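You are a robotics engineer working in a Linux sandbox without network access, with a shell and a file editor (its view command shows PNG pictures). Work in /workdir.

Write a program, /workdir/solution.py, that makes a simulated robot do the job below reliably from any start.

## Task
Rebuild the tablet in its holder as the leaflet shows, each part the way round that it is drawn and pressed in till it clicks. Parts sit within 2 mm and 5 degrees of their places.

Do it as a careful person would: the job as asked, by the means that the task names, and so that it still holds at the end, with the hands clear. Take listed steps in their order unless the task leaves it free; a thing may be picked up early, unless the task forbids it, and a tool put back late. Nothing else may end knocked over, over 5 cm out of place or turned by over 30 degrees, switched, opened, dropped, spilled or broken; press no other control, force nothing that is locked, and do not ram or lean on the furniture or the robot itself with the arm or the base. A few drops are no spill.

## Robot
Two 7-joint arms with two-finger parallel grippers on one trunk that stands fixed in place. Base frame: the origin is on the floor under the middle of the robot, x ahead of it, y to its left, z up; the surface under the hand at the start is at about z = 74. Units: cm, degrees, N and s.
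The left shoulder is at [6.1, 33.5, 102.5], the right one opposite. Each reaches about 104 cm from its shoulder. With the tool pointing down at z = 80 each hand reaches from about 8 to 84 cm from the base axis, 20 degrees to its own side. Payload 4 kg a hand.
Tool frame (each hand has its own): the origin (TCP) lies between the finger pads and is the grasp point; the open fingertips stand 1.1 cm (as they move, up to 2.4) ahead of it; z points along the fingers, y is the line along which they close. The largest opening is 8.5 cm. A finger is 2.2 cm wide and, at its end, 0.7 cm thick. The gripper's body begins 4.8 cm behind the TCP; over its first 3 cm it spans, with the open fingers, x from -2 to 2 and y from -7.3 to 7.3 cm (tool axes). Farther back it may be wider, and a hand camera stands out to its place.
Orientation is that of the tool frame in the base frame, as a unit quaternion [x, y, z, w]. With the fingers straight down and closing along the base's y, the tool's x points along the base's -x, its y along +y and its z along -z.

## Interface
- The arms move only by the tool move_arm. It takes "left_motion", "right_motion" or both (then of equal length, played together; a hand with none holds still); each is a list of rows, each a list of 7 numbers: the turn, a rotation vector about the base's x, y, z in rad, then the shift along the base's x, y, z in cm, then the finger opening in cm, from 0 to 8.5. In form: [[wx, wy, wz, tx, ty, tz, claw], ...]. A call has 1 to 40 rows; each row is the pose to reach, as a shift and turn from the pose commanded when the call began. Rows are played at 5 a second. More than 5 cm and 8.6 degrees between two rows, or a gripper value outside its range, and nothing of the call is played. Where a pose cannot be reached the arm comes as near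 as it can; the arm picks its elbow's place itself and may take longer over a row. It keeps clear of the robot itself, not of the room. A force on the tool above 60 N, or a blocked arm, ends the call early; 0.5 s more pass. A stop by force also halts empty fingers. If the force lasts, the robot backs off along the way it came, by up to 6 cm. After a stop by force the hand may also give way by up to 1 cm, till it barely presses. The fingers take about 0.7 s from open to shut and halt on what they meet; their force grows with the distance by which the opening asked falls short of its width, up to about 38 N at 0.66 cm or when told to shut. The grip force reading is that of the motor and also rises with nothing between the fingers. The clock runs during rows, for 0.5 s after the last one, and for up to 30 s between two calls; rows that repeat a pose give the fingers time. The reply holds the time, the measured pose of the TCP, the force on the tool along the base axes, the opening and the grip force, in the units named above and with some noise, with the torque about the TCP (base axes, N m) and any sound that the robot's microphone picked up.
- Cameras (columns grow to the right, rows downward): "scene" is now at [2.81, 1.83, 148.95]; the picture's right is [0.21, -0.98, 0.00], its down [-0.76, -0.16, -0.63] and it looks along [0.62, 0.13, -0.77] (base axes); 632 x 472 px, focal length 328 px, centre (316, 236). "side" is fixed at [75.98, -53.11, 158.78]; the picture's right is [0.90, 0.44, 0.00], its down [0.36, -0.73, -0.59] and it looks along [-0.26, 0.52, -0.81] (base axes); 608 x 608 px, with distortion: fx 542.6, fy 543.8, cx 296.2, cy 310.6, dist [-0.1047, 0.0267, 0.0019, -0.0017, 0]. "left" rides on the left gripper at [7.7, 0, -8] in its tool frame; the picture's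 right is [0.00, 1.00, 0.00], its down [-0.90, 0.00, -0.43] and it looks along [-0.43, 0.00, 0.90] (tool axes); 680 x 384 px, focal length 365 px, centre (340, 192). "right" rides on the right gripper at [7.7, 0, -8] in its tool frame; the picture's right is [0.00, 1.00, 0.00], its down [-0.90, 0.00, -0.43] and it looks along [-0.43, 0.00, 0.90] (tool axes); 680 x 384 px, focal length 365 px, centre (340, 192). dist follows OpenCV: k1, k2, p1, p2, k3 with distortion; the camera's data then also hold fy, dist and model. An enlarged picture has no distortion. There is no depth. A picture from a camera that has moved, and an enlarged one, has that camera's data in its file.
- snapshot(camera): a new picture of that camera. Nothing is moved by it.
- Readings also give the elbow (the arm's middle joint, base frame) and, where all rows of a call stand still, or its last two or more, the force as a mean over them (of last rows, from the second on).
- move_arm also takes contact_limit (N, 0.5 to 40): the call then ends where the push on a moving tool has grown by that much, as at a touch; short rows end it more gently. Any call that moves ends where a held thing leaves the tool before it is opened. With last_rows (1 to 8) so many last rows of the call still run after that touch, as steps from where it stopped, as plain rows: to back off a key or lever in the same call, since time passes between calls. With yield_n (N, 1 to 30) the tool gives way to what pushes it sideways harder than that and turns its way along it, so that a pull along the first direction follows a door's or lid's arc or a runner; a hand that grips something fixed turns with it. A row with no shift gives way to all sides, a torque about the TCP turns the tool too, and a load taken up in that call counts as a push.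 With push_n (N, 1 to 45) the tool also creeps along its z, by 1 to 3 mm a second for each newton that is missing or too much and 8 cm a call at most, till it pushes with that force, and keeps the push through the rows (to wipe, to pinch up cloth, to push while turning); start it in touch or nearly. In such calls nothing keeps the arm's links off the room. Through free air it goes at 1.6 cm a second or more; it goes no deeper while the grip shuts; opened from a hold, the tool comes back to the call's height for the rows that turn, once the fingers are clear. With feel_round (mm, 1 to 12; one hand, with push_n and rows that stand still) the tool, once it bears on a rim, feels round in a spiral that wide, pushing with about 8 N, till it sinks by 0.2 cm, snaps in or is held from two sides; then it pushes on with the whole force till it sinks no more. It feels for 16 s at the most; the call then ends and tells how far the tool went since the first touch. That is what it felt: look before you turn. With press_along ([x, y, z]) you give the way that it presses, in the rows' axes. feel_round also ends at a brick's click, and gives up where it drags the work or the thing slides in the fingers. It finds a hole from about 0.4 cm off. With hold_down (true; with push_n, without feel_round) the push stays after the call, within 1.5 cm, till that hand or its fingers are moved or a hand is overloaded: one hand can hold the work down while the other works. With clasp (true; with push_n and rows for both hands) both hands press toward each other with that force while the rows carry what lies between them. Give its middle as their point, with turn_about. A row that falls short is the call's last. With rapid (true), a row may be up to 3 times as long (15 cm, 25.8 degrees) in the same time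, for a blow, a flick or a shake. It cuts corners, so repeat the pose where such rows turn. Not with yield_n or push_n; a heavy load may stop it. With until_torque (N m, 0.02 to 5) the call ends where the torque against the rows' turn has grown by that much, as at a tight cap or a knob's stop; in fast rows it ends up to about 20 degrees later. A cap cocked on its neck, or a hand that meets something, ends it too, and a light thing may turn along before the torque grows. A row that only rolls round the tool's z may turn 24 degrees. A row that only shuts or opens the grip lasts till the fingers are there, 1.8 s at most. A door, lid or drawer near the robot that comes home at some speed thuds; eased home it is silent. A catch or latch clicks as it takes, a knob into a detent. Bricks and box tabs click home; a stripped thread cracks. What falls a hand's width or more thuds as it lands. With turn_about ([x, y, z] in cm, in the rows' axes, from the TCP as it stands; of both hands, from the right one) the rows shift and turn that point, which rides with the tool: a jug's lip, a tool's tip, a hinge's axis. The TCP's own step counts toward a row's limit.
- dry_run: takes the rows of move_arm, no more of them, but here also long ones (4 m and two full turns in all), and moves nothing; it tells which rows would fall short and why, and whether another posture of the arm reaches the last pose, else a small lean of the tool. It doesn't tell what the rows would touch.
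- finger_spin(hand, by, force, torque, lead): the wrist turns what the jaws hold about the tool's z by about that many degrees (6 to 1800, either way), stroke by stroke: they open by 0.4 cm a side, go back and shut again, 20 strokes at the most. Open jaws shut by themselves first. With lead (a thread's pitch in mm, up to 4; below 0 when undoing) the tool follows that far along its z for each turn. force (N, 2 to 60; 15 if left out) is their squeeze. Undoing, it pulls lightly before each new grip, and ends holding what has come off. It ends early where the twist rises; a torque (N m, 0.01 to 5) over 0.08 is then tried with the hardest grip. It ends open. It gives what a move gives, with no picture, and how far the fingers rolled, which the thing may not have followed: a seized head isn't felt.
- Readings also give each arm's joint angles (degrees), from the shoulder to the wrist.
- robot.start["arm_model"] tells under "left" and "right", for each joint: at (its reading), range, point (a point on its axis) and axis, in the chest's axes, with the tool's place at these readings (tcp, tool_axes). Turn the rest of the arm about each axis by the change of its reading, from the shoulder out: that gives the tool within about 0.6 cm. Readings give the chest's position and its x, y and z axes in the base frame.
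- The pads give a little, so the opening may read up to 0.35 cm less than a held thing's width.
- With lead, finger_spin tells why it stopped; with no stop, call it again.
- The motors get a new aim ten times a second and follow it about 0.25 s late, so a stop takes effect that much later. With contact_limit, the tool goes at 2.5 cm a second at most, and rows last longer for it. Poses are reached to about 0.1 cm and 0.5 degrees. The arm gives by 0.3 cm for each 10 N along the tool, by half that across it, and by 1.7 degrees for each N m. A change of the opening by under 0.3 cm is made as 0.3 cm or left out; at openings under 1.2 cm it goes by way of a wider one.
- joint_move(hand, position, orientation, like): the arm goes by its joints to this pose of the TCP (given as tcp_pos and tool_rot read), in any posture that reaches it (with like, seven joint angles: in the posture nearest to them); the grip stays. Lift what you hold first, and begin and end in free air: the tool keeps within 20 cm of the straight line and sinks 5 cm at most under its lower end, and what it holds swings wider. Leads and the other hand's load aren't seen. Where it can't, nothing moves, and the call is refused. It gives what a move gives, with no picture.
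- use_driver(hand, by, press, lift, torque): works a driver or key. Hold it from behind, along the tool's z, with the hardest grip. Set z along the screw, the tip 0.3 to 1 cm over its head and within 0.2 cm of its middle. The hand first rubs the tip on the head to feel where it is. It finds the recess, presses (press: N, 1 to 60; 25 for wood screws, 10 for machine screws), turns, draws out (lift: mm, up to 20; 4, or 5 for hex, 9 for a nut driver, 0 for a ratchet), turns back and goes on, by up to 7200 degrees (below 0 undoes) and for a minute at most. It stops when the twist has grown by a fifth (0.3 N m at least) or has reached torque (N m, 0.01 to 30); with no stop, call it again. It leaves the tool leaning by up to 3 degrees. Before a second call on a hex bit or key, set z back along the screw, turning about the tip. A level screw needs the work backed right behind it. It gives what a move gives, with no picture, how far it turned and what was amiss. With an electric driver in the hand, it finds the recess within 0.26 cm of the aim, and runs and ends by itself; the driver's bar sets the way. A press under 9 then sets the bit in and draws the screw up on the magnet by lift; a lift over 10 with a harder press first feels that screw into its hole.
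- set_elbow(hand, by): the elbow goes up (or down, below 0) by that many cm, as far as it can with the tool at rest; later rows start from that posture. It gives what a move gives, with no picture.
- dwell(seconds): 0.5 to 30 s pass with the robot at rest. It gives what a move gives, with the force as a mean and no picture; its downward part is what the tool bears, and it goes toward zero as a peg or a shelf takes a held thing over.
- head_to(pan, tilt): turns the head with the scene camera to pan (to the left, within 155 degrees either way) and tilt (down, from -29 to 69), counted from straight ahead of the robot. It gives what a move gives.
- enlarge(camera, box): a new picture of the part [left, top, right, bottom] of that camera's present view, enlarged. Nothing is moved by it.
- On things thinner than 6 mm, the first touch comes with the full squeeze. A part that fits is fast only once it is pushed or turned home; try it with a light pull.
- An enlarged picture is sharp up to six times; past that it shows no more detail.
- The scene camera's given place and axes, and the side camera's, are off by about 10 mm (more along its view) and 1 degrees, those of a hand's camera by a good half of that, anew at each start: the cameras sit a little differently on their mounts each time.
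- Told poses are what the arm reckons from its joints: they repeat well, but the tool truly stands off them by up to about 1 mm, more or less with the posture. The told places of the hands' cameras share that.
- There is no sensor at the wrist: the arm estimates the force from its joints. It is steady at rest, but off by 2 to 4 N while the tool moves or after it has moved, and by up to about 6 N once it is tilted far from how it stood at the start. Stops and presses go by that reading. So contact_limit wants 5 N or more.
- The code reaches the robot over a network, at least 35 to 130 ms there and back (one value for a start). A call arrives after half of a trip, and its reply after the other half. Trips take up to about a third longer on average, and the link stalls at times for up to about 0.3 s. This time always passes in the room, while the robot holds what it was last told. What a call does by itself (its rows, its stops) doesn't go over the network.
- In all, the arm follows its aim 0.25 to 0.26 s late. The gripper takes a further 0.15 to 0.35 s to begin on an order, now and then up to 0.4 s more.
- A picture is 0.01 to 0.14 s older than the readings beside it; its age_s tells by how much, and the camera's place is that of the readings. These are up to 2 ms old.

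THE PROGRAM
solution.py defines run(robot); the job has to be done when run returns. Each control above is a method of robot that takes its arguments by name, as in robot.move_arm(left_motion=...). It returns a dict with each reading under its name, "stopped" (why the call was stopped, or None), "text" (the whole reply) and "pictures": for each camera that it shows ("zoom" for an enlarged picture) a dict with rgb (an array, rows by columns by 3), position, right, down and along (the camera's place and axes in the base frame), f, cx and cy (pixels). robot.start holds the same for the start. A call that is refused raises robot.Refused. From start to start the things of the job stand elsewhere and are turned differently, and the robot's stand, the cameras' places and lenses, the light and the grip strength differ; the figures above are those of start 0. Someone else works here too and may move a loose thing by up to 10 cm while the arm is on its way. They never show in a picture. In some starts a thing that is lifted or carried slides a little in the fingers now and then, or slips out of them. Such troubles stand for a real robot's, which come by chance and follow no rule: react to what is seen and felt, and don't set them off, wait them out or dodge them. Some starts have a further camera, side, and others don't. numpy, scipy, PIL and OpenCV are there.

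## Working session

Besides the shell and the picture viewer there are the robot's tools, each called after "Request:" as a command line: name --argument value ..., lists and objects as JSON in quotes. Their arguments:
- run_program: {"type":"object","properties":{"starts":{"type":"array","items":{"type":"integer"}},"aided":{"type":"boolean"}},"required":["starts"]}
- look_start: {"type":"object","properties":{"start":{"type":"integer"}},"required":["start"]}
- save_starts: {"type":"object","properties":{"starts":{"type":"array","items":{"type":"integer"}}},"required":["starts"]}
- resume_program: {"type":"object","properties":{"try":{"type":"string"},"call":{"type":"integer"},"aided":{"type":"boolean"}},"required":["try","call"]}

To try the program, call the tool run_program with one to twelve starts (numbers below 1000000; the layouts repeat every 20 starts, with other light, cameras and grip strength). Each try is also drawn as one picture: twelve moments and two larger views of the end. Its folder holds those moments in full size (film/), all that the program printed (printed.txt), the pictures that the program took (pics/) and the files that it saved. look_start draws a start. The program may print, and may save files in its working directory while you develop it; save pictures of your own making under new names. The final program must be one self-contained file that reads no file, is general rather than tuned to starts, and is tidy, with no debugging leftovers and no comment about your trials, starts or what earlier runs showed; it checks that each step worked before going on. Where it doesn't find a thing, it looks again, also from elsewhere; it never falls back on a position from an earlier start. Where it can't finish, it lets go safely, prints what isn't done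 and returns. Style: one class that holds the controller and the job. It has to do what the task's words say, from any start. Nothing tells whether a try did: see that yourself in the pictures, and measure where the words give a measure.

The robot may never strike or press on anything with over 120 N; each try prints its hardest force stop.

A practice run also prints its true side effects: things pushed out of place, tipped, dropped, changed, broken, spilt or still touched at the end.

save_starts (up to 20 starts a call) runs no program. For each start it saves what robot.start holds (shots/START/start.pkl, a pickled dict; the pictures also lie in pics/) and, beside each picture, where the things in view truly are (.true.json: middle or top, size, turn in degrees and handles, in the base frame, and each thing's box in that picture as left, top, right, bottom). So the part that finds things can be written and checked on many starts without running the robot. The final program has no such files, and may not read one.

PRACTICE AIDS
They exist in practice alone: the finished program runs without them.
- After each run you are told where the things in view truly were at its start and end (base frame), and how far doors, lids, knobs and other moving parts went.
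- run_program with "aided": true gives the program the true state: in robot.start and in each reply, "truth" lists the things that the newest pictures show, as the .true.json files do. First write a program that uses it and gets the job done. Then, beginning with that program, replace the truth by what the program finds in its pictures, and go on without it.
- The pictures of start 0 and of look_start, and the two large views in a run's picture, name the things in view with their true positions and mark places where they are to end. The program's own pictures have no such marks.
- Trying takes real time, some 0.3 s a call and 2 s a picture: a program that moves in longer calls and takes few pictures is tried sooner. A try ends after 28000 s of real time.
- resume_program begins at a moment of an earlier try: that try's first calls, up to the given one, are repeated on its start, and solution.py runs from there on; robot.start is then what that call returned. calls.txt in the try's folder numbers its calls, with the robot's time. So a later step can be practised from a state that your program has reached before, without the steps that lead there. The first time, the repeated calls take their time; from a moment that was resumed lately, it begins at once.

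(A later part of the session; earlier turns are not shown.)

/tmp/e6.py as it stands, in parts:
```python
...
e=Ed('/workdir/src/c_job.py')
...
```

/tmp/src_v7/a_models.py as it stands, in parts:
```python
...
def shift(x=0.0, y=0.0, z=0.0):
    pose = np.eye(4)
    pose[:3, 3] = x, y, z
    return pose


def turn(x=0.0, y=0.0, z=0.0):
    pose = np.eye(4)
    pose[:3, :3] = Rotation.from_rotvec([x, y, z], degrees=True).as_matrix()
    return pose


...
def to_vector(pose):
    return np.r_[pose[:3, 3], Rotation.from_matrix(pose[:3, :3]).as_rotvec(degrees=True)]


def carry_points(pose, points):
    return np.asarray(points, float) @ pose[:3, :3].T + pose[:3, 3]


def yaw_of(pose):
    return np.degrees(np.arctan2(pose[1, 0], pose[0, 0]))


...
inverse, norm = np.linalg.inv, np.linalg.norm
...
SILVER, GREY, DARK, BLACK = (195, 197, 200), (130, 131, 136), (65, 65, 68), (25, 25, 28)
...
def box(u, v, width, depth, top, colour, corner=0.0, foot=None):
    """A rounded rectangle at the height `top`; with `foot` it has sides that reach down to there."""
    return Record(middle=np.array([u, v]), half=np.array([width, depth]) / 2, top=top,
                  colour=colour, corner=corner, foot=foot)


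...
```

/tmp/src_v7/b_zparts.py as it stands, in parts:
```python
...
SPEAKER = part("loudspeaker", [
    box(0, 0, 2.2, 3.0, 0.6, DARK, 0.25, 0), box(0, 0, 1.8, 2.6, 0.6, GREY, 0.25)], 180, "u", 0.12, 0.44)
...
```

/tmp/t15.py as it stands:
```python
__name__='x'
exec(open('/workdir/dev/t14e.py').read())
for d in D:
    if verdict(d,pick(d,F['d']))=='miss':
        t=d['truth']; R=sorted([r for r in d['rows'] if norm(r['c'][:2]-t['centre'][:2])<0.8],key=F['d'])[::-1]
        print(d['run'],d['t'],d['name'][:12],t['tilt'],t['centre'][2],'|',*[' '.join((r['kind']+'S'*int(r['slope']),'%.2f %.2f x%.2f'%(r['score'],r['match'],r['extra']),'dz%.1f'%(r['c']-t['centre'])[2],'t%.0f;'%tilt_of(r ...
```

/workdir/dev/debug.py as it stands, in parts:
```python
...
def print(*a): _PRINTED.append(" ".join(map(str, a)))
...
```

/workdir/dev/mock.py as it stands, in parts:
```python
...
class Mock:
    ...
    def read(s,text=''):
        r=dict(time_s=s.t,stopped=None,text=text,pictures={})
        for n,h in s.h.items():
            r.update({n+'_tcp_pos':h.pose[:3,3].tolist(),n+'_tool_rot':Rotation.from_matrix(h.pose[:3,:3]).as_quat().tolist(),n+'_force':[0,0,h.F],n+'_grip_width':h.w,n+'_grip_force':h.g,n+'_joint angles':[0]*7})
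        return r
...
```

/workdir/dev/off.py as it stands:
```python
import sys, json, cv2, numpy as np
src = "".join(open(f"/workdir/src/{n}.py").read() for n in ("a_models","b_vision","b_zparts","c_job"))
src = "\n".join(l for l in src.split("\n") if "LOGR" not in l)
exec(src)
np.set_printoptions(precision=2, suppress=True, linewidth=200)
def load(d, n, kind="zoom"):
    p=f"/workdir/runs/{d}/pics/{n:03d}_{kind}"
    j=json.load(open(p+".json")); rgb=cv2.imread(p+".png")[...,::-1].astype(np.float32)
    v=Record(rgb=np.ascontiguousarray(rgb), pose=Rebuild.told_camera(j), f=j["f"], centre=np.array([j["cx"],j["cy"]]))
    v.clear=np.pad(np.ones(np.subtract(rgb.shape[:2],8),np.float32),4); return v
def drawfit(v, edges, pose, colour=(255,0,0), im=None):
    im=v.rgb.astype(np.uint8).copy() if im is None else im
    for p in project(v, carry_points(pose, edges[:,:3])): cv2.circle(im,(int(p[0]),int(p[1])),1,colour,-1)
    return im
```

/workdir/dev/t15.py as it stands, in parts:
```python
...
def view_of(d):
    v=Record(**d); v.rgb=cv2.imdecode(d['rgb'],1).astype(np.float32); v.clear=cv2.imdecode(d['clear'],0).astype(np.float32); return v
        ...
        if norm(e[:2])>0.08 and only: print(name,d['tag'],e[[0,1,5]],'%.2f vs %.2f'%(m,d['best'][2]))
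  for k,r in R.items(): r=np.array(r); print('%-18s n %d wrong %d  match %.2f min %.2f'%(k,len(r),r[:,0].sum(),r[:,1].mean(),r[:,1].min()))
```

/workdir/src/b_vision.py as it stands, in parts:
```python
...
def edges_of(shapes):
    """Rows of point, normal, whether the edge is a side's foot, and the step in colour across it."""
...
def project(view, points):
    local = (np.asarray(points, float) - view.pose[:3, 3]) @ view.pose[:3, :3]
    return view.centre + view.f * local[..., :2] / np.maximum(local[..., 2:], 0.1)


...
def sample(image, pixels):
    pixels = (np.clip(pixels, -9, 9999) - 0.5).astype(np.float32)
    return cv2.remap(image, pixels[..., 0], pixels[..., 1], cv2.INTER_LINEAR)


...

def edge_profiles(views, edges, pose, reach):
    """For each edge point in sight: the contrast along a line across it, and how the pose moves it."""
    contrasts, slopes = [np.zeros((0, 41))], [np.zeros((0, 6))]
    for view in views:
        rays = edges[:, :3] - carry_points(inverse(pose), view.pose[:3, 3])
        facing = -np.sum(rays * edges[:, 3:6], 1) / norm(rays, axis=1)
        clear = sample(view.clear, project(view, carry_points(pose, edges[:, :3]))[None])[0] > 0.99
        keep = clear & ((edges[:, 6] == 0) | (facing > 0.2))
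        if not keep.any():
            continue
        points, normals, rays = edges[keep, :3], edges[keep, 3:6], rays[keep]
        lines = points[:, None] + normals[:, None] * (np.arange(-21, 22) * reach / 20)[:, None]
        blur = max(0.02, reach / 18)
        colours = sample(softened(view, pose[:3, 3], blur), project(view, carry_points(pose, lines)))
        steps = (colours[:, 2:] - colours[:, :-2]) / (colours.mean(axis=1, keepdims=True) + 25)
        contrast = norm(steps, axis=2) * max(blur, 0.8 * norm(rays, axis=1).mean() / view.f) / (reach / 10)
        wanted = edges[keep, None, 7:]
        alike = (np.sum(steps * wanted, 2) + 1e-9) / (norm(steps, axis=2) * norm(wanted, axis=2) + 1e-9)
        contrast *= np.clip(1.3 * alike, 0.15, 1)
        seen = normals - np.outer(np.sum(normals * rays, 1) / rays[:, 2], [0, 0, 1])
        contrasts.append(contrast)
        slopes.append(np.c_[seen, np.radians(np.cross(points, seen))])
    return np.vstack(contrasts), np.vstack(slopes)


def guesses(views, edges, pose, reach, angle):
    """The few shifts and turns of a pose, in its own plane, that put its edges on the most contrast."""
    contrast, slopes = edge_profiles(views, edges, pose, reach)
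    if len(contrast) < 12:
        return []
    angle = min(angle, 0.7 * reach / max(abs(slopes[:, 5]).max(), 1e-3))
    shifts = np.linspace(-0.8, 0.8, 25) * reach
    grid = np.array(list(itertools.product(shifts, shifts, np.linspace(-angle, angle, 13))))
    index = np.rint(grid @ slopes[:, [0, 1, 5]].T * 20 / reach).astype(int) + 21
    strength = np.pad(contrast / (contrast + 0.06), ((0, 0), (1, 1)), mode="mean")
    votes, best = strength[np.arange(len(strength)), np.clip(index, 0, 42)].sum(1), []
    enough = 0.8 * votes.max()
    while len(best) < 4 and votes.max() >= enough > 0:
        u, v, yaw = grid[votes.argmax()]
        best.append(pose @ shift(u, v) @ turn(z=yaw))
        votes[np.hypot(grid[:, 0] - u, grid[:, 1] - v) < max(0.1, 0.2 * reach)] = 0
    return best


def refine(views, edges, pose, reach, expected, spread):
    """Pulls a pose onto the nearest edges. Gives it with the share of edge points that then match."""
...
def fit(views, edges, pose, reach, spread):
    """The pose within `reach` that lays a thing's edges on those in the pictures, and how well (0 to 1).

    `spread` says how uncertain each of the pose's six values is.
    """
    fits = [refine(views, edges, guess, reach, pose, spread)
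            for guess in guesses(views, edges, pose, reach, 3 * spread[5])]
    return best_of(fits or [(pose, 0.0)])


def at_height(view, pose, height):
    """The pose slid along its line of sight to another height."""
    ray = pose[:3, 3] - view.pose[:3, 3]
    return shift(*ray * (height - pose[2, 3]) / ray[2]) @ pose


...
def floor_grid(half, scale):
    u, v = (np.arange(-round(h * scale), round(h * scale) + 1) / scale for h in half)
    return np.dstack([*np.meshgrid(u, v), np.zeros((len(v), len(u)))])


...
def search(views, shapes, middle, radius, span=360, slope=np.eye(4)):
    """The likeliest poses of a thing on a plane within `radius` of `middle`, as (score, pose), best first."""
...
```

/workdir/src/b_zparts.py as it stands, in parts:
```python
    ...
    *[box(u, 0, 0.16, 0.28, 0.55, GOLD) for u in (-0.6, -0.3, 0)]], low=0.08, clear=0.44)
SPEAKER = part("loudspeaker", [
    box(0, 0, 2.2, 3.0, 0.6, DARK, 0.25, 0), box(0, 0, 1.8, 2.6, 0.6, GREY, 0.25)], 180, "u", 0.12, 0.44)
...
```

```bash
cd /workdir && cat > /tmp/t16.py <<'E'
__name__='x'
exec(open('/workdir/dev/t15.py').read())
G=globals()
def variant(gblur, rblur, n, own):
    s=src[src.index('def edge_profiles'):src.index('def at_height')]
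    s=s.replace('def edge_profiles(views, edges, pose, reach):','def edge_profiles(views, edges, pose, reach, least=%f):'%rblur).replace('max(0.02, reach / 18)','max(least, reach / 18)')
    s=s.replace('edge_profiles(views, edges, pose, reach)\n    if len(contrast) < 12:\n        return []','edge_profiles(views, edges, pose, reach, %f)\n    if len(contrast) < 12:\n        return []'%gblur)
    s=s.replace('len(best) < 4','len(best) < %d'%n)
    if own: s=s.replace('3 * spread[5])]','3 * spread[5]) + [pose]]')
    exec(s,G)
S=[(n,d,view_of(d)) for n,d in C if 'loudspeaker' in d['tag']]
print(len(S))
for args in [(0.02,0.02,4,0),(0.02,0.02,8,1),(0.06,0.02,4,0),(0.085,0.02,4,0),(0.085,0.02,4,1),(0.085,0.085,4,0),(0.11,0.02,4,0)]:
    variant(*args); rng=np.random.default_rng(0); r=[]
    for name,d,v in S:
        true=d['best'][1]
        for k in range(2):
            p=true@shift(*rng.uniform(-0.35,0.35,2))@turn(z=rng.uniform(-3,3))
            q,m=fit([v],SPEAKER.edges,p,0.56,[1,1,0,0,0,5]); e=to_vector(inverse(true)@q)
            r.append((norm(e[:2]),m,abs(e[5])))
    r=np.array(r); ok=r[:,0]<0.08
    print(args,'wrong',(~ok).sum(),'of',len(r),'match %.2f min %.2f'%(r[ok,1].mean(),r[ok,1].min()),'err %.3f %.2f'%(r[ok,0].mean(),r[ok,2].mean()),np.sort(r[~ok,0])[-5:],flush=True)
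E
time python3 /tmp/t16.py
```

```text
63
(0.02, 0.02, 4, 0) wrong 43 of 126 match 0.92 min 0.83 err 0.000 0.03 [0.57 0.71 0.74 0.76 0.76]
(0.02, 0.02, 8, 1) wrong 33 of 126 match 0.92 min 0.83 err 0.000 0.03 [0.56 0.57 0.57 0.57 0.75]
(0.06, 0.02, 4, 0) wrong 81 of 126 match 0.91 min 0.79 err 0.001 0.05 [0.57 0.57 0.57 0.57 0.57]
(0.085, 0.02, 4, 0) wrong 46 of 126 match 0.91 min 0.79 err 0.001 0.05 [0.55 0.56 0.57 0.57 0.57]
(0.085, 0.02, 4, 1) wrong 45 of 126 match 0.91 min 0.79 err 0.001 0.05 [0.52 0.55 0.57 0.57 0.57]
(0.085, 0.085, 4, 0) wrong 124 of 126 match 0.84 min 0.84 err 0.061 0.11 [0.55 0.55 0.55 0.55 0.56]
(0.11, 0.02, 4, 0) wrong 53 of 126 match 0.92 min 0.82 err 0.001 0.06 [0.57 0.57 0.57 0.57 0.57]
real	1m10.998s
user	2m11.469s
sys	0m2.252s
```

```bash
cd /workdir && cat > /tmp/t17.py <<'E'
__name__='x'
exec(open('/workdir/dev/t15.py').read())
S=[(n,d,view_of(d)) for n,d in C if 'loudspeaker' in d['tag']]
rng=np.random.default_rng(0); ims=[]
for name,d,v in S[::5]:
    true=d['best'][1]
    for k in range(4):
        p=true@shift(*rng.uniform(-0.35,0.35,2))
        q,m=fit([v],SPEAKER.edges,p,0.56,[1,1,0,0,0,5]); e=to_vector(inverse(true)@q)
        if norm(e[:2])>0.3 and len(ims)<4:
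            print(name,e[[0,1,5]],m,d['best'][2])
            v2=Record(**vars(v)); v2.rgb=cv2.resize(v.rgb,None,fx=2,fy=2); v2.f=2*v.f; v2.centre=2*v.centre
            im=drawfit(v2,SPEAKER.edges,true,(0,255,0)); ims.append(drawfit(v2,SPEAKER.edges,q,(255,0,0),im)[:,340:1020]); break
cv2.imwrite('/workdir/dev/a.png',np.hstack(ims[:2])[...,::-1])
E
python3 /tmp/t17.py
```

```text
031_start36 [-0.16 -0.44  0.25] 0.7354378905147314 0.8274562682669896
031_start40 [ 0.   -0.52  0.01] 0.8305405943165534 0.9289356654319237
036_start41 [ 0.   -0.54 -0.01] 0.8683716726210928 0.9254989418410515
036_start42 [-0.   -0.75 -0.22] 0.902666069127703 0.8877271136268974
```

View /workdir/dev/a.png

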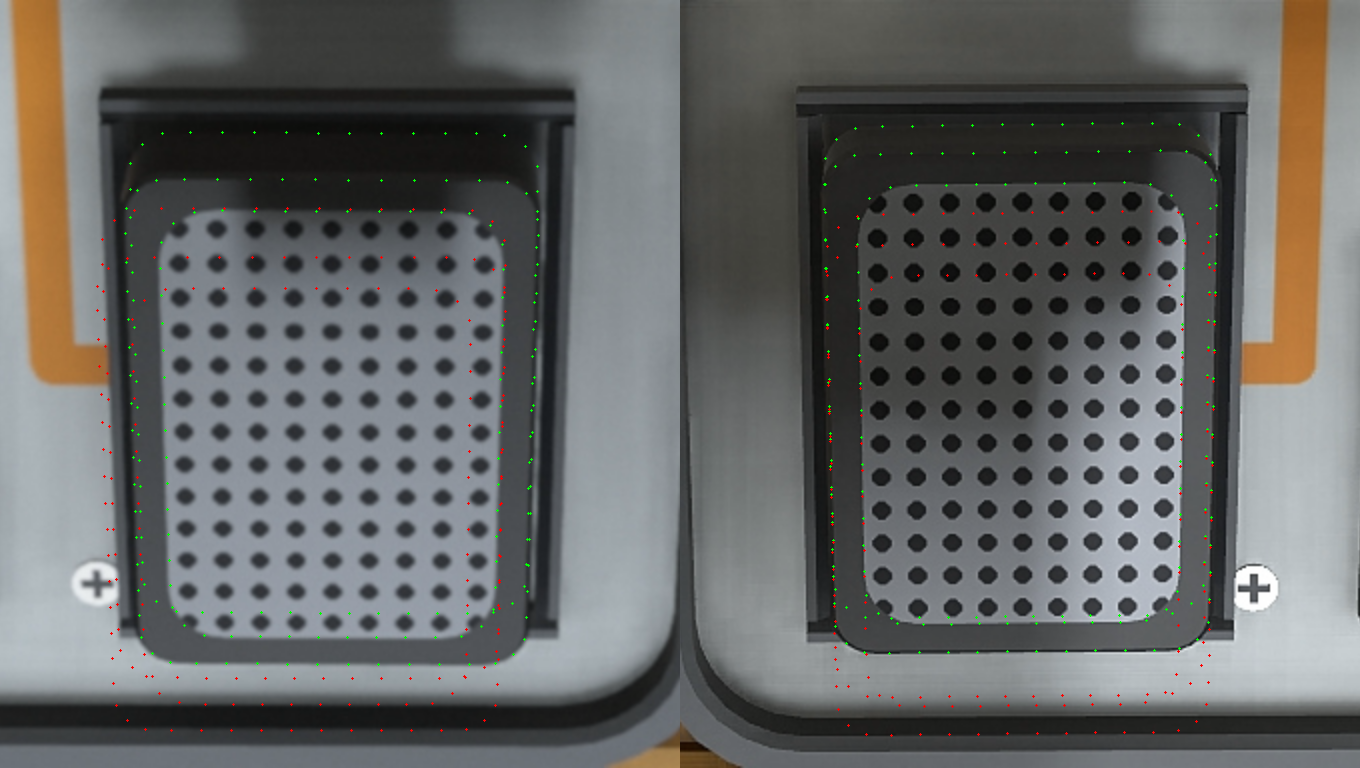

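```bash
cd /workdir && cat > /tmp/t16b.py <<'E'
exec(open('/tmp/t16.py').read().split("for args in")[0])
E0=SPEAKER.edges; n0=len(edges_of(SPEAKER.shapes[:1])); print(len(E0),n0)
top=E0[:n0][E0[:n0,6]==0]
for label,E,args in [('grille',E0[n0:],(0.02,0.02,4,0)),('grille',E0[n0:],(0.02,0.02,4,1)),('grille',E0[n0:],(0.085,0.02,4,0)),('x3',np.r_[E0,E0[n0:],E0[n0:]],(0.02,0.02,4,1)),('x3',np.r_[E0,E0[n0:],E0[n0:]],(0.085,0.02,4,1)),('nofoot',np.r_[top,E0[n0:],E0[n0:]],(0.02,0.02,4,1))]:
    variant(*args); rng=np.random.default_rng(0); r=[]
    for name,d,v in S:
        true=d['best'][1]
        for k in range(2):
            p=true@shift(*rng.uniform(-0.35,0.35,2))@turn(z=rng.uniform(-3,3))
            q,m=fit([v],E,p,0.56,[1,1,0,0,0,5]); e=to_vector(inverse(true)@q)
            r.append((norm(e[:2]),m,abs(e[5])))
    r=np.array(r); ok=r[:,0]<0.08
    print(label,args,'wrong',(~ok).sum(),'of',len(r),'match %.2f min %.2f'%(r[ok,1].mean(),r[ok,1].min()),'err %.3f %.2f'%(r[ok,0].mean(),r[ok,2].mean()),np.sort(r[~ok,0])[-5:],flush=True)
E
time python3 /tmp/t16b.py
```

```text
63
178 124
grille (0.02, 0.02, 4, 0) wrong 19 of 126 match 0.93 min 0.87 err 0.004 0.09 [0.24 0.34 0.35 0.55 0.57]
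grille (0.02, 0.02, 4, 1) wrong 21 of 126 match 0.93 min 0.87 err 0.004 0.09 [0.34 0.35 0.35 0.37 0.38]
grille (0.085, 0.02, 4, 0) wrong 7 of 126 match 0.93 min 0.93 err 0.004 0.09 [0.16 0.16 0.17 0.17 0.34]
x3 (0.02, 0.02, 4, 1) wrong 26 of 126 match 0.92 min 0.87 err 0.002 0.05 [0.57 0.57 0.59 0.72 0.76]
x3 (0.085, 0.02, 4, 1) wrong 8 of 126 match 0.92 min 0.89 err 0.002 0.04 [0.17 0.17 0.24 0.38 0.54]
nofoot (0.02, 0.02, 4, 1) wrong 27 of 126 match 0.94 min 0.87 err 0.003 0.04 [0.55 0.56 0.56 0.56 0.58]
real	0m53.836s
user	1m43.128s
sys	0m2.430s
```

```bash
cd /workdir && cat > /tmp/t16c.py <<'E'
exec(open('/tmp/t16.py').read().split("for args in")[0])
# mean rectified picture
acc=[]
for name,d,v in S:
    g=floor_grid((1.4,1.8),150)+[0,0,0.6]
    acc.append(sample(v.rgb,project(v,carry_points(d['best'][1],g))))
m=np.mean(acc,0)[::-1]; im=np.clip(m*1.4,0,255).astype(np.uint8).copy()
for e in SPEAKER.edges:
    if e[6]==0: cv2.circle(im,(int(round(e[0]*150+210)),int(round(270-e[1]*150))),1,(255,0,0),-1)
cv2.imwrite('/workdir/dev/a.png',np.hstack([im,np.clip(acc[3][::-1]*1.4,0,255).astype(np.uint8)])[...,::-1])
rng=np.random.default_rng(0); r=[]
for name,d,v in S:
    true=d['best'][1]
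    p=true@shift(*rng.uniform(-0.35,0.35,2))
    res=search([v],SPEAKER.shapes,p[:3,3],1.0,180)
    e=to_vector(inverse(true)@res[0][1]); r.append((norm(e[:2]),res[0][0]))
r=np.array(r); print(np.sort(r[:,0])[::-1][:20], r[:,1].min(), r[:,1].mean())
E
time python3 /tmp/t16c.py
```

```text
63
[0.17 0.17 0.15 0.1  0.07 0.07 0.07 0.06 0.06 0.06 0.06 0.06 0.06 0.06 0.05 0.05 0.05 0.05 0.05 0.04] 0.6049593687057495 0.732284338701339
real	0m7.206s
user	0m6.277s
sys	0m0.672s
```

View /workdir/dev/a.png

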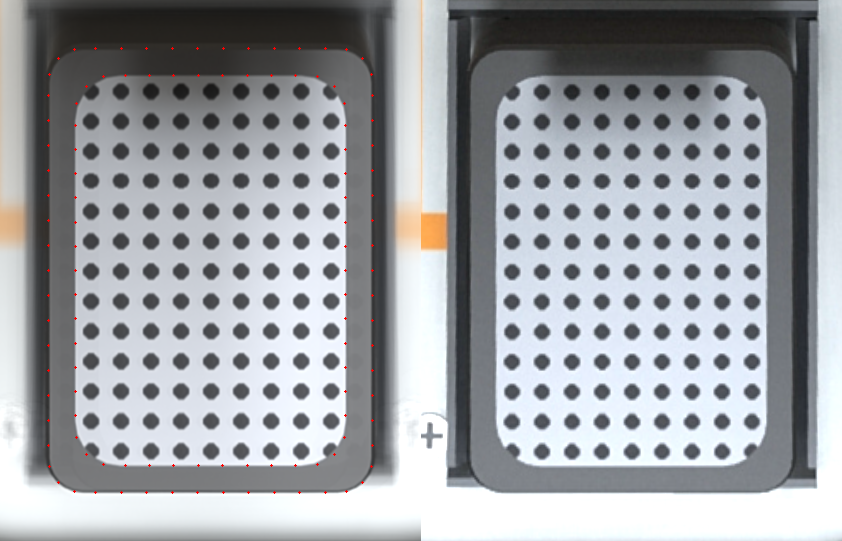

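```bash
cd /workdir && cat > /tmp/t16d.py <<'E'
exec(open('/tmp/t16.py').read().split("for args in")[0])
rng=np.random.default_rng(0); R=collections.defaultdict(list)
for name,d,v in S:
  for k in range(2):
    true=d['best'][1]
    p=true@shift(*rng.uniform(-0.35,0.35,2))
    ang=rng.uniform(-5,5); Rz=shift(*true[:3,3])@turn(z=ang)@shift(*-true[:3,3])
    v2=Record(**vars(v)); v2.pose=Rz@v.pose; tr=Rz@true
    g=search([v2],SPEAKER.shapes,p[:3,3],2.1,180)[0][1]
    turned=(yaw_of(g)-yaw_of(p)+90)%180-90; g=shift(*g[:3,3])@turn(z=yaw_of(p)+turned)
    sp=[1,1,0,0,0,10]
    for label,(q,m) in (('fit.4',fit([v2],SPEAKER.edges,g,0.4,sp)),('fit.25',fit([v2],SPEAKER.edges,g,0.25,sp)),('fit.18',fit([v2],SPEAKER.edges,g,0.18,sp)),('ref',refine([v2],SPEAKER.edges,g,0.6,g,sp))):
        e=to_vector(inverse(tr)@q); R[label].append((norm(e[:2]),abs(e[5]),m,d['best'][2]))
for k,r in R.items():
    r=np.array(r); bad=(r[:,0]>0.08)|(r[:,1]>1)
    print(k,bad.sum(),r[bad].round(2).tolist()[:14])
E
time python3 /tmp/t16d.py
```

```text
63
fit.4 9 [[0.24, 0.11, 0.88, 0.88], [0.17, 0.12, 0.92, 0.84], [0.17, 0.09, 0.91, 0.84], [0.17, 0.05, 0.83, 0.8], [0.17, 0.06, 0.84, 0.8], [0.24, 0.46, 0.84, 0.85], [0.17, 0.17, 0.85, 0.85], [0.16, 0.19, 0.94, 0.87], [0.16, 0.22, 0.95, 0.87]]
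fit.25 11 [[0.18, 0.08, 0.88, 0.86], [0.17, 0.08, 0.92, 0.84], [0.17, 0.13, 0.92, 0.84], [0.17, 0.15, 0.89, 0.88], [0.17, 0.03, 0.84, 0.8], [0.24, 0.4, 0.83, 0.85], [0.24, 0.46, 0.83, 0.85], [0.16, 0.2, 0.94, 0.87], [0.16, 0.21, 0.94, 0.87], [0.17, 0.18, 0.88, 0.87], [0.17, 0.17, 0.88, 0.87]]
fit.18 13 [[0.24, 0.15, 0.88, 0.86], [0.17, 0.05, 0.93, 0.84], [0.17, 0.05, 0.92, 0.84], [0.17, 0.16, 0.88, 0.88], [0.16, 0.02, 0.81, 0.8], [0.16, 0.01, 0.81, 0.8], [0.18, 0.06, 0.89, 0.88], [0.24, 0.34, 0.84, 0.85], [0.17, 0.08, 0.84, 0.85], [0.16, 0.21, 0.94, 0.87], [0.16, 0.22, 0.96, 0.87], [0.24, 0.03, 0.89, 0.87], [0.17, 0.13, 0.88, 0.87]]
ref 13 [[0.04, 3.01, 0.7, 0.93], [0.17, 0.02, 0.93, 0.84], [0.17, 0.12, 0.93, 0.84], [0.08, 5.0, 0.65, 0.91], [0.08, 4.77, 0.6, 0.91], [0.16, 0.02, 0.8, 0.8], [0.16, 0.01, 0.81, 0.8], [0.09, 5.33, 0.61, 0.94], [0.06, 4.32, 0.67, 0.94], [0.07, 4.2, 0.6, 0.94], [0.1, 6.58, 0.67, 0.85], [0.16, 0.17, 0.93, 0.87], [0.16, 0.15, 0.95, 0.87]]
real	0m30.664s
user	0m52.111s
sys	0m1.099s
```

```bash
cd /workdir && cat > /tmp/t16e.py <<'E'
exec(open('/tmp/t16.py').read().split("for args in")[0])
_o=outline
def mk(c1,c2):
    G['outline']=lambda shape,sp:_o(shape,0.2)
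    E=edges_of([box(0,0,2.2,3.0,0.6,DARK,c1,0),box(0,0,1.8,2.6,0.6,GREY,c2)]); G['outline']=_o; return E
for label,E,args in [('a',mk(.25,.25),(0.02,0.02,4,0)),('b',mk(.3,.3),(0.02,0.02,4,0)),('b',mk(.3,.3),(0.02,0.02,4,1)),('b',mk(.3,.3),(0.02,0.02,8,1))]:
    variant(*args); rng=np.random.default_rng(0); r=[]
    for name,d,v in S:
        true=d['best'][1]
        for k in range(2):
            p=true@shift(*rng.uniform(-0.35,0.35,2))@turn(z=rng.uniform(-3,3))
            q,m=fit([v],E,p,0.56,[1,1,0,0,0,5]); e=to_vector(inverse(true)@q)
            r.append((norm(e[:2]),m,abs(e[5]),refine([v],E,true,0.3,true,[1,1,0,0,0,5])[1]))
    r=np.array(r); ok=r[:,0]<0.08
    print(label,args,'wrong',(~ok).sum(),'of',len(r),'match %.2f min %.2f'%(r[ok,1].mean(),r[ok,1].min()),'err %.3f %.2f'%(r[ok,0].mean(),r[ok,2].mean()),r[~ok][:,[0,1,3]].round(2).tolist()[:12],flush=True)
E
time python3 /tmp/t16e.py
```

```text
63
a (0.02, 0.02, 4, 0) wrong 53 of 126 match 0.94 min 0.82 err 0.001 0.04 [[0.36, 0.93, 0.99], [0.75, 0.91, 0.99], [0.17, 0.86, 0.97], [0.24, 0.85, 0.98], [0.38, 0.81, 0.98], [0.56, 0.9, 0.89], [0.57, 0.9, 0.89], [0.19, 0.86, 0.93], [0.45, 0.76, 0.84], [0.15, 0.77, 0.84], [0.44, 0.84, 0.95], [0.75, 0.86, 0.94]]
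b (0.02, 0.02, 4, 0) wrong 50 of 126 match 0.90 min 0.79 err 0.001 0.05 [[0.36, 0.87, 0.92], [0.35, 0.92, 0.92], [0.55, 0.88, 0.94], [0.56, 0.87, 0.86], [0.18, 0.79, 0.94], [0.24, 0.81, 0.94], [0.56, 0.84, 0.85], [0.56, 0.86, 0.85], [0.48, 0.76, 0.83], [0.35, 0.81, 0.9], [0.47, 0.83, 0.9], [0.74, 0.8, 0.92]]
b (0.02, 0.02, 4, 1) wrong 48 of 126 match 0.90 min 0.79 err 0.001 0.05 [[0.36, 0.87, 0.92], [0.35, 0.92, 0.92], [0.55, 0.88, 0.94], [0.56, 0.87, 0.86], [0.18, 0.79, 0.94], [0.24, 0.81, 0.94], [0.56, 0.84, 0.85], [0.56, 0.86, 0.85], [0.48, 0.76, 0.83], [0.35, 0.81, 0.9], [0.74, 0.8, 0.92], [0.17, 0.92, 0.79]]
b (0.02, 0.02, 8, 1) wrong 28 of 126 match 0.91 min 0.79 err 0.001 0.05 [[0.36, 0.87, 0.92], [0.35, 0.92, 0.92], [0.55, 0.88, 0.94], [0.56, 0.89, 0.86], [0.56, 0.86, 0.85], [0.46, 0.8, 0.92], [0.53, 0.84, 0.83], [0.17, 0.92, 0.79], [0.52, 0.8, 0.79], [0.17, 0.79, 0.93], [0.37, 0.93, 0.93], [0.53, 0.85, 0.91]]
real	0m41.921s
user	1m9.799s
sys	0m1.530s
```

```bash
cd /workdir && cat > /tmp/t16f.py <<'E'
exec(open('/tmp/t16.py').read().split("for args in")[0])
E0=SPEAKER.edges; n0=len(edges_of(SPEAKER.shapes[:1]))
top=E0[:n0][E0[:n0,6]==0]
def closed(v,p,size):
    k=int(size*v.f/norm(p[:3,3]-v.pose[:3,3]))|1
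    w=Record(**vars(v)); w.rgb=cv2.morphologyEx(v.rgb,cv2.MORPH_CLOSE,cv2.getStructuringElement(cv2.MORPH_ELLIPSE,(k,k))); return w
def med(v,p,size):
    k=int(size*v.f/norm(p[:3,3]-v.pose[:3,3]))|1
    w=Record(**vars(v)); w.rgb=np.float32(cv2.medianBlur(np.uint8(v.rgb),k)); return w
cv2.imwrite('/workdir/dev/a.png',np.vstack([np.hstack([f(S[i][2],S[i][1]['best'][1],s).rgb[:,170:510] for i in (0,5,20,40)]) for f,s in ((closed,0.15),(med,0.25))])[...,::-1])
for label,E,f,size in [('full',E0,closed,0.15),('grille',E0[n0:],closed,0.15),('x2',np.r_[E0,E0[n0:]],closed,0.15),('nofoot',np.r_[top,E0[n0:]],closed,0.15),('full',E0,med,0.25),('grille',E0[n0:],med,0.25)]:
    variant(0.02,0.02,4,1); rng=np.random.default_rng(0); r=[]
    for name,d,v in S:
        true=d['best'][1]; v=f(v,true,size)
        for k in range(2):
            p=true@shift(*rng.uniform(-0.35,0.35,2))@turn(z=rng.uniform(-3,3))
            q,m=fit([v],E,p,0.56,[1,1,0,0,0,5]); e=to_vector(inverse(true)@q)
            r.append((norm(e[:2]),m,abs(e[5]),refine([v],E,true,0.3,true,[1,1,0,0,0,5])[1]))
    r=np.array(r); ok=r[:,0]<0.08
    print(label,f.__name__,'wrong',(~ok).sum(),'of',len(r),'match %.2f min %.2f'%(r[ok,1].mean(),r[ok,1].min()),'err %.3f %.2f'%(r[ok,0].mean(),r[ok,2].mean()),r[~ok][:,[0,1,3]].round(2).tolist()[:10],flush=True)
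E
time python3 /tmp/t16f.py
```

```text
63
full closed wrong 12 of 126 match 0.76 min 0.62 err 0.003 0.10 [[0.25, 0.62, 0.65], [0.27, 0.64, 0.63], [0.26, 0.64, 0.63], [0.17, 0.79, 0.59], [0.17, 0.78, 0.59], [0.25, 0.58, 0.64], [0.25, 0.58, 0.64], [0.16, 0.74, 0.59], [0.16, 0.74, 0.59], [0.66, 0.72, 0.79]]
grille closed wrong 6 of 126 match 0.93 min 0.93 err 0.004 0.09 [[0.17, 0.93, 0.57], [0.17, 0.94, 0.57], [0.16, 0.93, 0.96], [0.16, 0.93, 0.96], [0.16, 0.93, 0.4], [0.16, 0.94, 0.4]]
x2 closed wrong 6 of 126 match 0.80 min 0.71 err 0.002 0.07 [[0.17, 0.83, 0.56], [0.17, 0.83, 0.56], [0.16, 0.79, 0.51], [0.16, 0.79, 0.51], [0.16, 0.84, 0.54], [0.16, 0.83, 0.54]]
nofoot closed wrong 7 of 126 match 0.80 min 0.62 err 0.003 0.09 [[0.17, 0.86, 0.62], [0.17, 0.85, 0.62], [0.16, 0.63, 0.69], [0.16, 0.79, 0.63], [0.16, 0.8, 0.63], [0.16, 0.87, 0.65], [0.16, 0.86, 0.65]]
full med wrong 121 of 126 match 0.52 min 0.44 err 0.039 0.42 [[0.3, 0.51, 0.32], [0.19, 0.43, 0.32], [0.29, 0.52, 0.43], [0.29, 0.51, 0.43], [0.49, 0.44, 0.4], [0.17, 0.53, 0.45], [0.29, 0.51, 0.45], [0.51, 0.68, 0.48], [0.27, 0.57, 0.48], [0.19, 0.55, 0.5]]
grille med wrong 81 of 126 match 0.49 min 0.42 err 0.044 1.33 [[0.45, 0.5, 0.39], [0.2, 0.48, 0.31], [0.46, 0.53, 0.37], [0.37, 0.45, 0.37], [0.49, 0.53, 0.34], [0.49, 0.53, 0.34], [0.17, 0.52, 0.41], [0.36, 0.48, 0.43], [0.19, 0.48, 0.43], [0.19, 0.47, 0.3]][ WARN:0@0.827] global loadsave.cpp:1063 imwrite_ Unsupported depth image for selected encoder is fallbacked to CV_8U.

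real	0m53.443s
user	1m43.416s
sys	0m1.603s
```

View /workdir/dev/a.png

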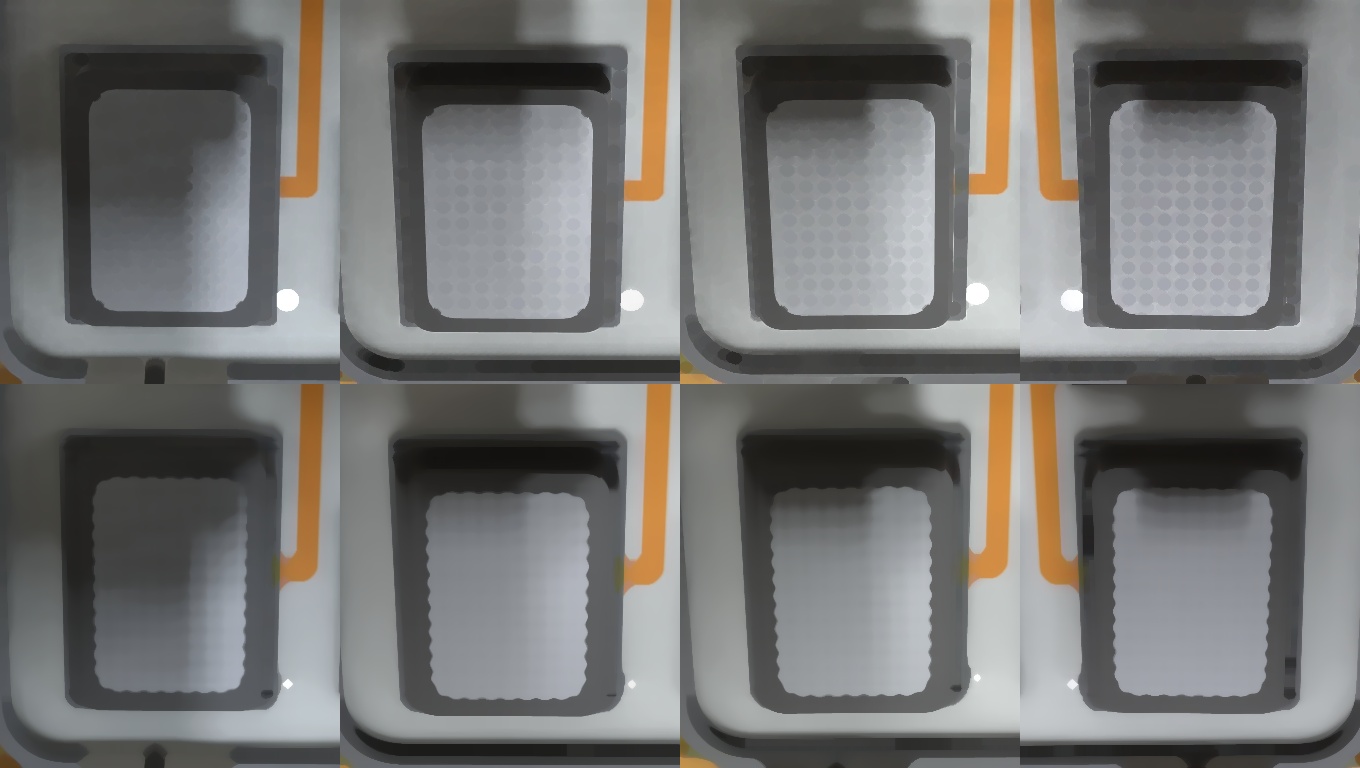

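```bash
cd /workdir && for r in runs/031_start{20,36,37,38,39,40,9} runs/036*; do echo "$r $(awk '/STEP 13/{f=1} /STEP 14/{f=0} f&&/refresh/{l=$0} END{print l}' $r/log.txt | cut -c10-110) | $(awk '/STEP 14/{f=1} /STEP 15/{f=0} f&&/CHECK/{l=l" "$3" "$4" "$5";"} f&&/\[.press.\]/{h=$3} END{print h, l}' $r/log.txt) | $(awk '/STEP 15/{f=1} f&&/refresh/{print $3,$6,$7,$8; exit}' $r/log.txt)"; done | sed 's/runs.//; s/  */ /g; s/refresh//; s/match [0-9.]*//; s/tablet \[[^]]*\]//'
```

```text
031_start20  l  holder [-0. 0.13 -0.28]  | l [-0.07 0.02 -0.02; [-0.03 0.01 -0.; [-0.02 -0.04 0.; | l [ 0.1 -0.02
031_start36  l  holder [-0.01 0.04 0.48]  | l [ 0.03 0.04; [ 0.09 0.02; | l [-0.07 -0.02 0.03
031_start37  l  holder [ 0.04 -0.07 0.03]  | l [-0.04 0.03 0.; [-0.01 0.04 -0.; | l [-0.04 -0.06 0.01
031_start38  l  holder [-0.09 -0.03 0.89]  | l [0.07 0.12 0.03; [0.08 0.06 0.02; [ 0.09 0.05; | l [-0.01 -0.05 0.04
031_start39  l  holder [-0.08 -0.07 0.01]  | l [-0.03 -0.3 -0.; [-0.05 -0.09 0.03; [-0.01 0. -0.01; | l [ 0.07 -0.01
031_start40  l  holder [-0.08 -0.03 -0.19]  | l [0.02 0.26 0.02; [-0. -0.09 -0.; [-0.02 -0.02 0.02; | l [-0.06 -0.04 -0.02
031_start9  l  holder [ 0.05 0.02 -0.08]  | l [ 0.01 -0.01; [-0.02 0.01 0.02; | l [-0.06 -0.04 0.01
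036_start41  l  holder [-0.16 -0.02 -0.23]  | r [0.08 0.97 0.1; [ 0.11 -0.02; [ 0.1 -0.01; [ 0.12 0.01; | l [-0.06 0.02 0.03
036_start42  l  holder [-0.08 0.08 1. ]  | l [ 0. 0.11; [ 0. -0.01; [-0.01 0.07 -0.01; | l [ 0.09 -0.16
036_start43  l  holder [-0.08 0.12 1.01]  | l [ 0.01 -0.33; [ 0.05 -0.29; [ 0.03 0.; [ 0.06 0.03; | l [ 0.08 -0.14
036_start44  r  holder [-0.06 0.02 0.07]  | r [0.03 0.34 0.04; [ 0.05 -0.06; [ 0.08 0.03; | l [ 0.04 -0.04
036_start45  l  holder [-0.02 -0.06 0.41]  | r [-0. 0.36 -0.02; [-0.02 -0.02 -0.04; [-0.03 -0.01 -0.06; | l [ 0.04 -0.01
036_start46  l  holder [ 0.15 -0.04 0.81]  | l [ 0.09 -0.25; [ 0.08 -0.15; [ 0.01 0.03; [-0.02 0.05 -0.02; [ 0.03 0.06; | l [-0.16 -0.07 0.05
036_start47  l  holder [-0.02 0.02 1. ]  | l [0.02 0.11 0.01; [ 0.04 0.08; | l [ 0.01 -0.05
036_start48  l  holder [-0. -0. 0.97]  | r [-0.01 1.14 0.18; [-0.06 0.37 -0.01; [ 0. -0.; [-0.04 0.07 0.06; | l [ 0.05 -0.12
```

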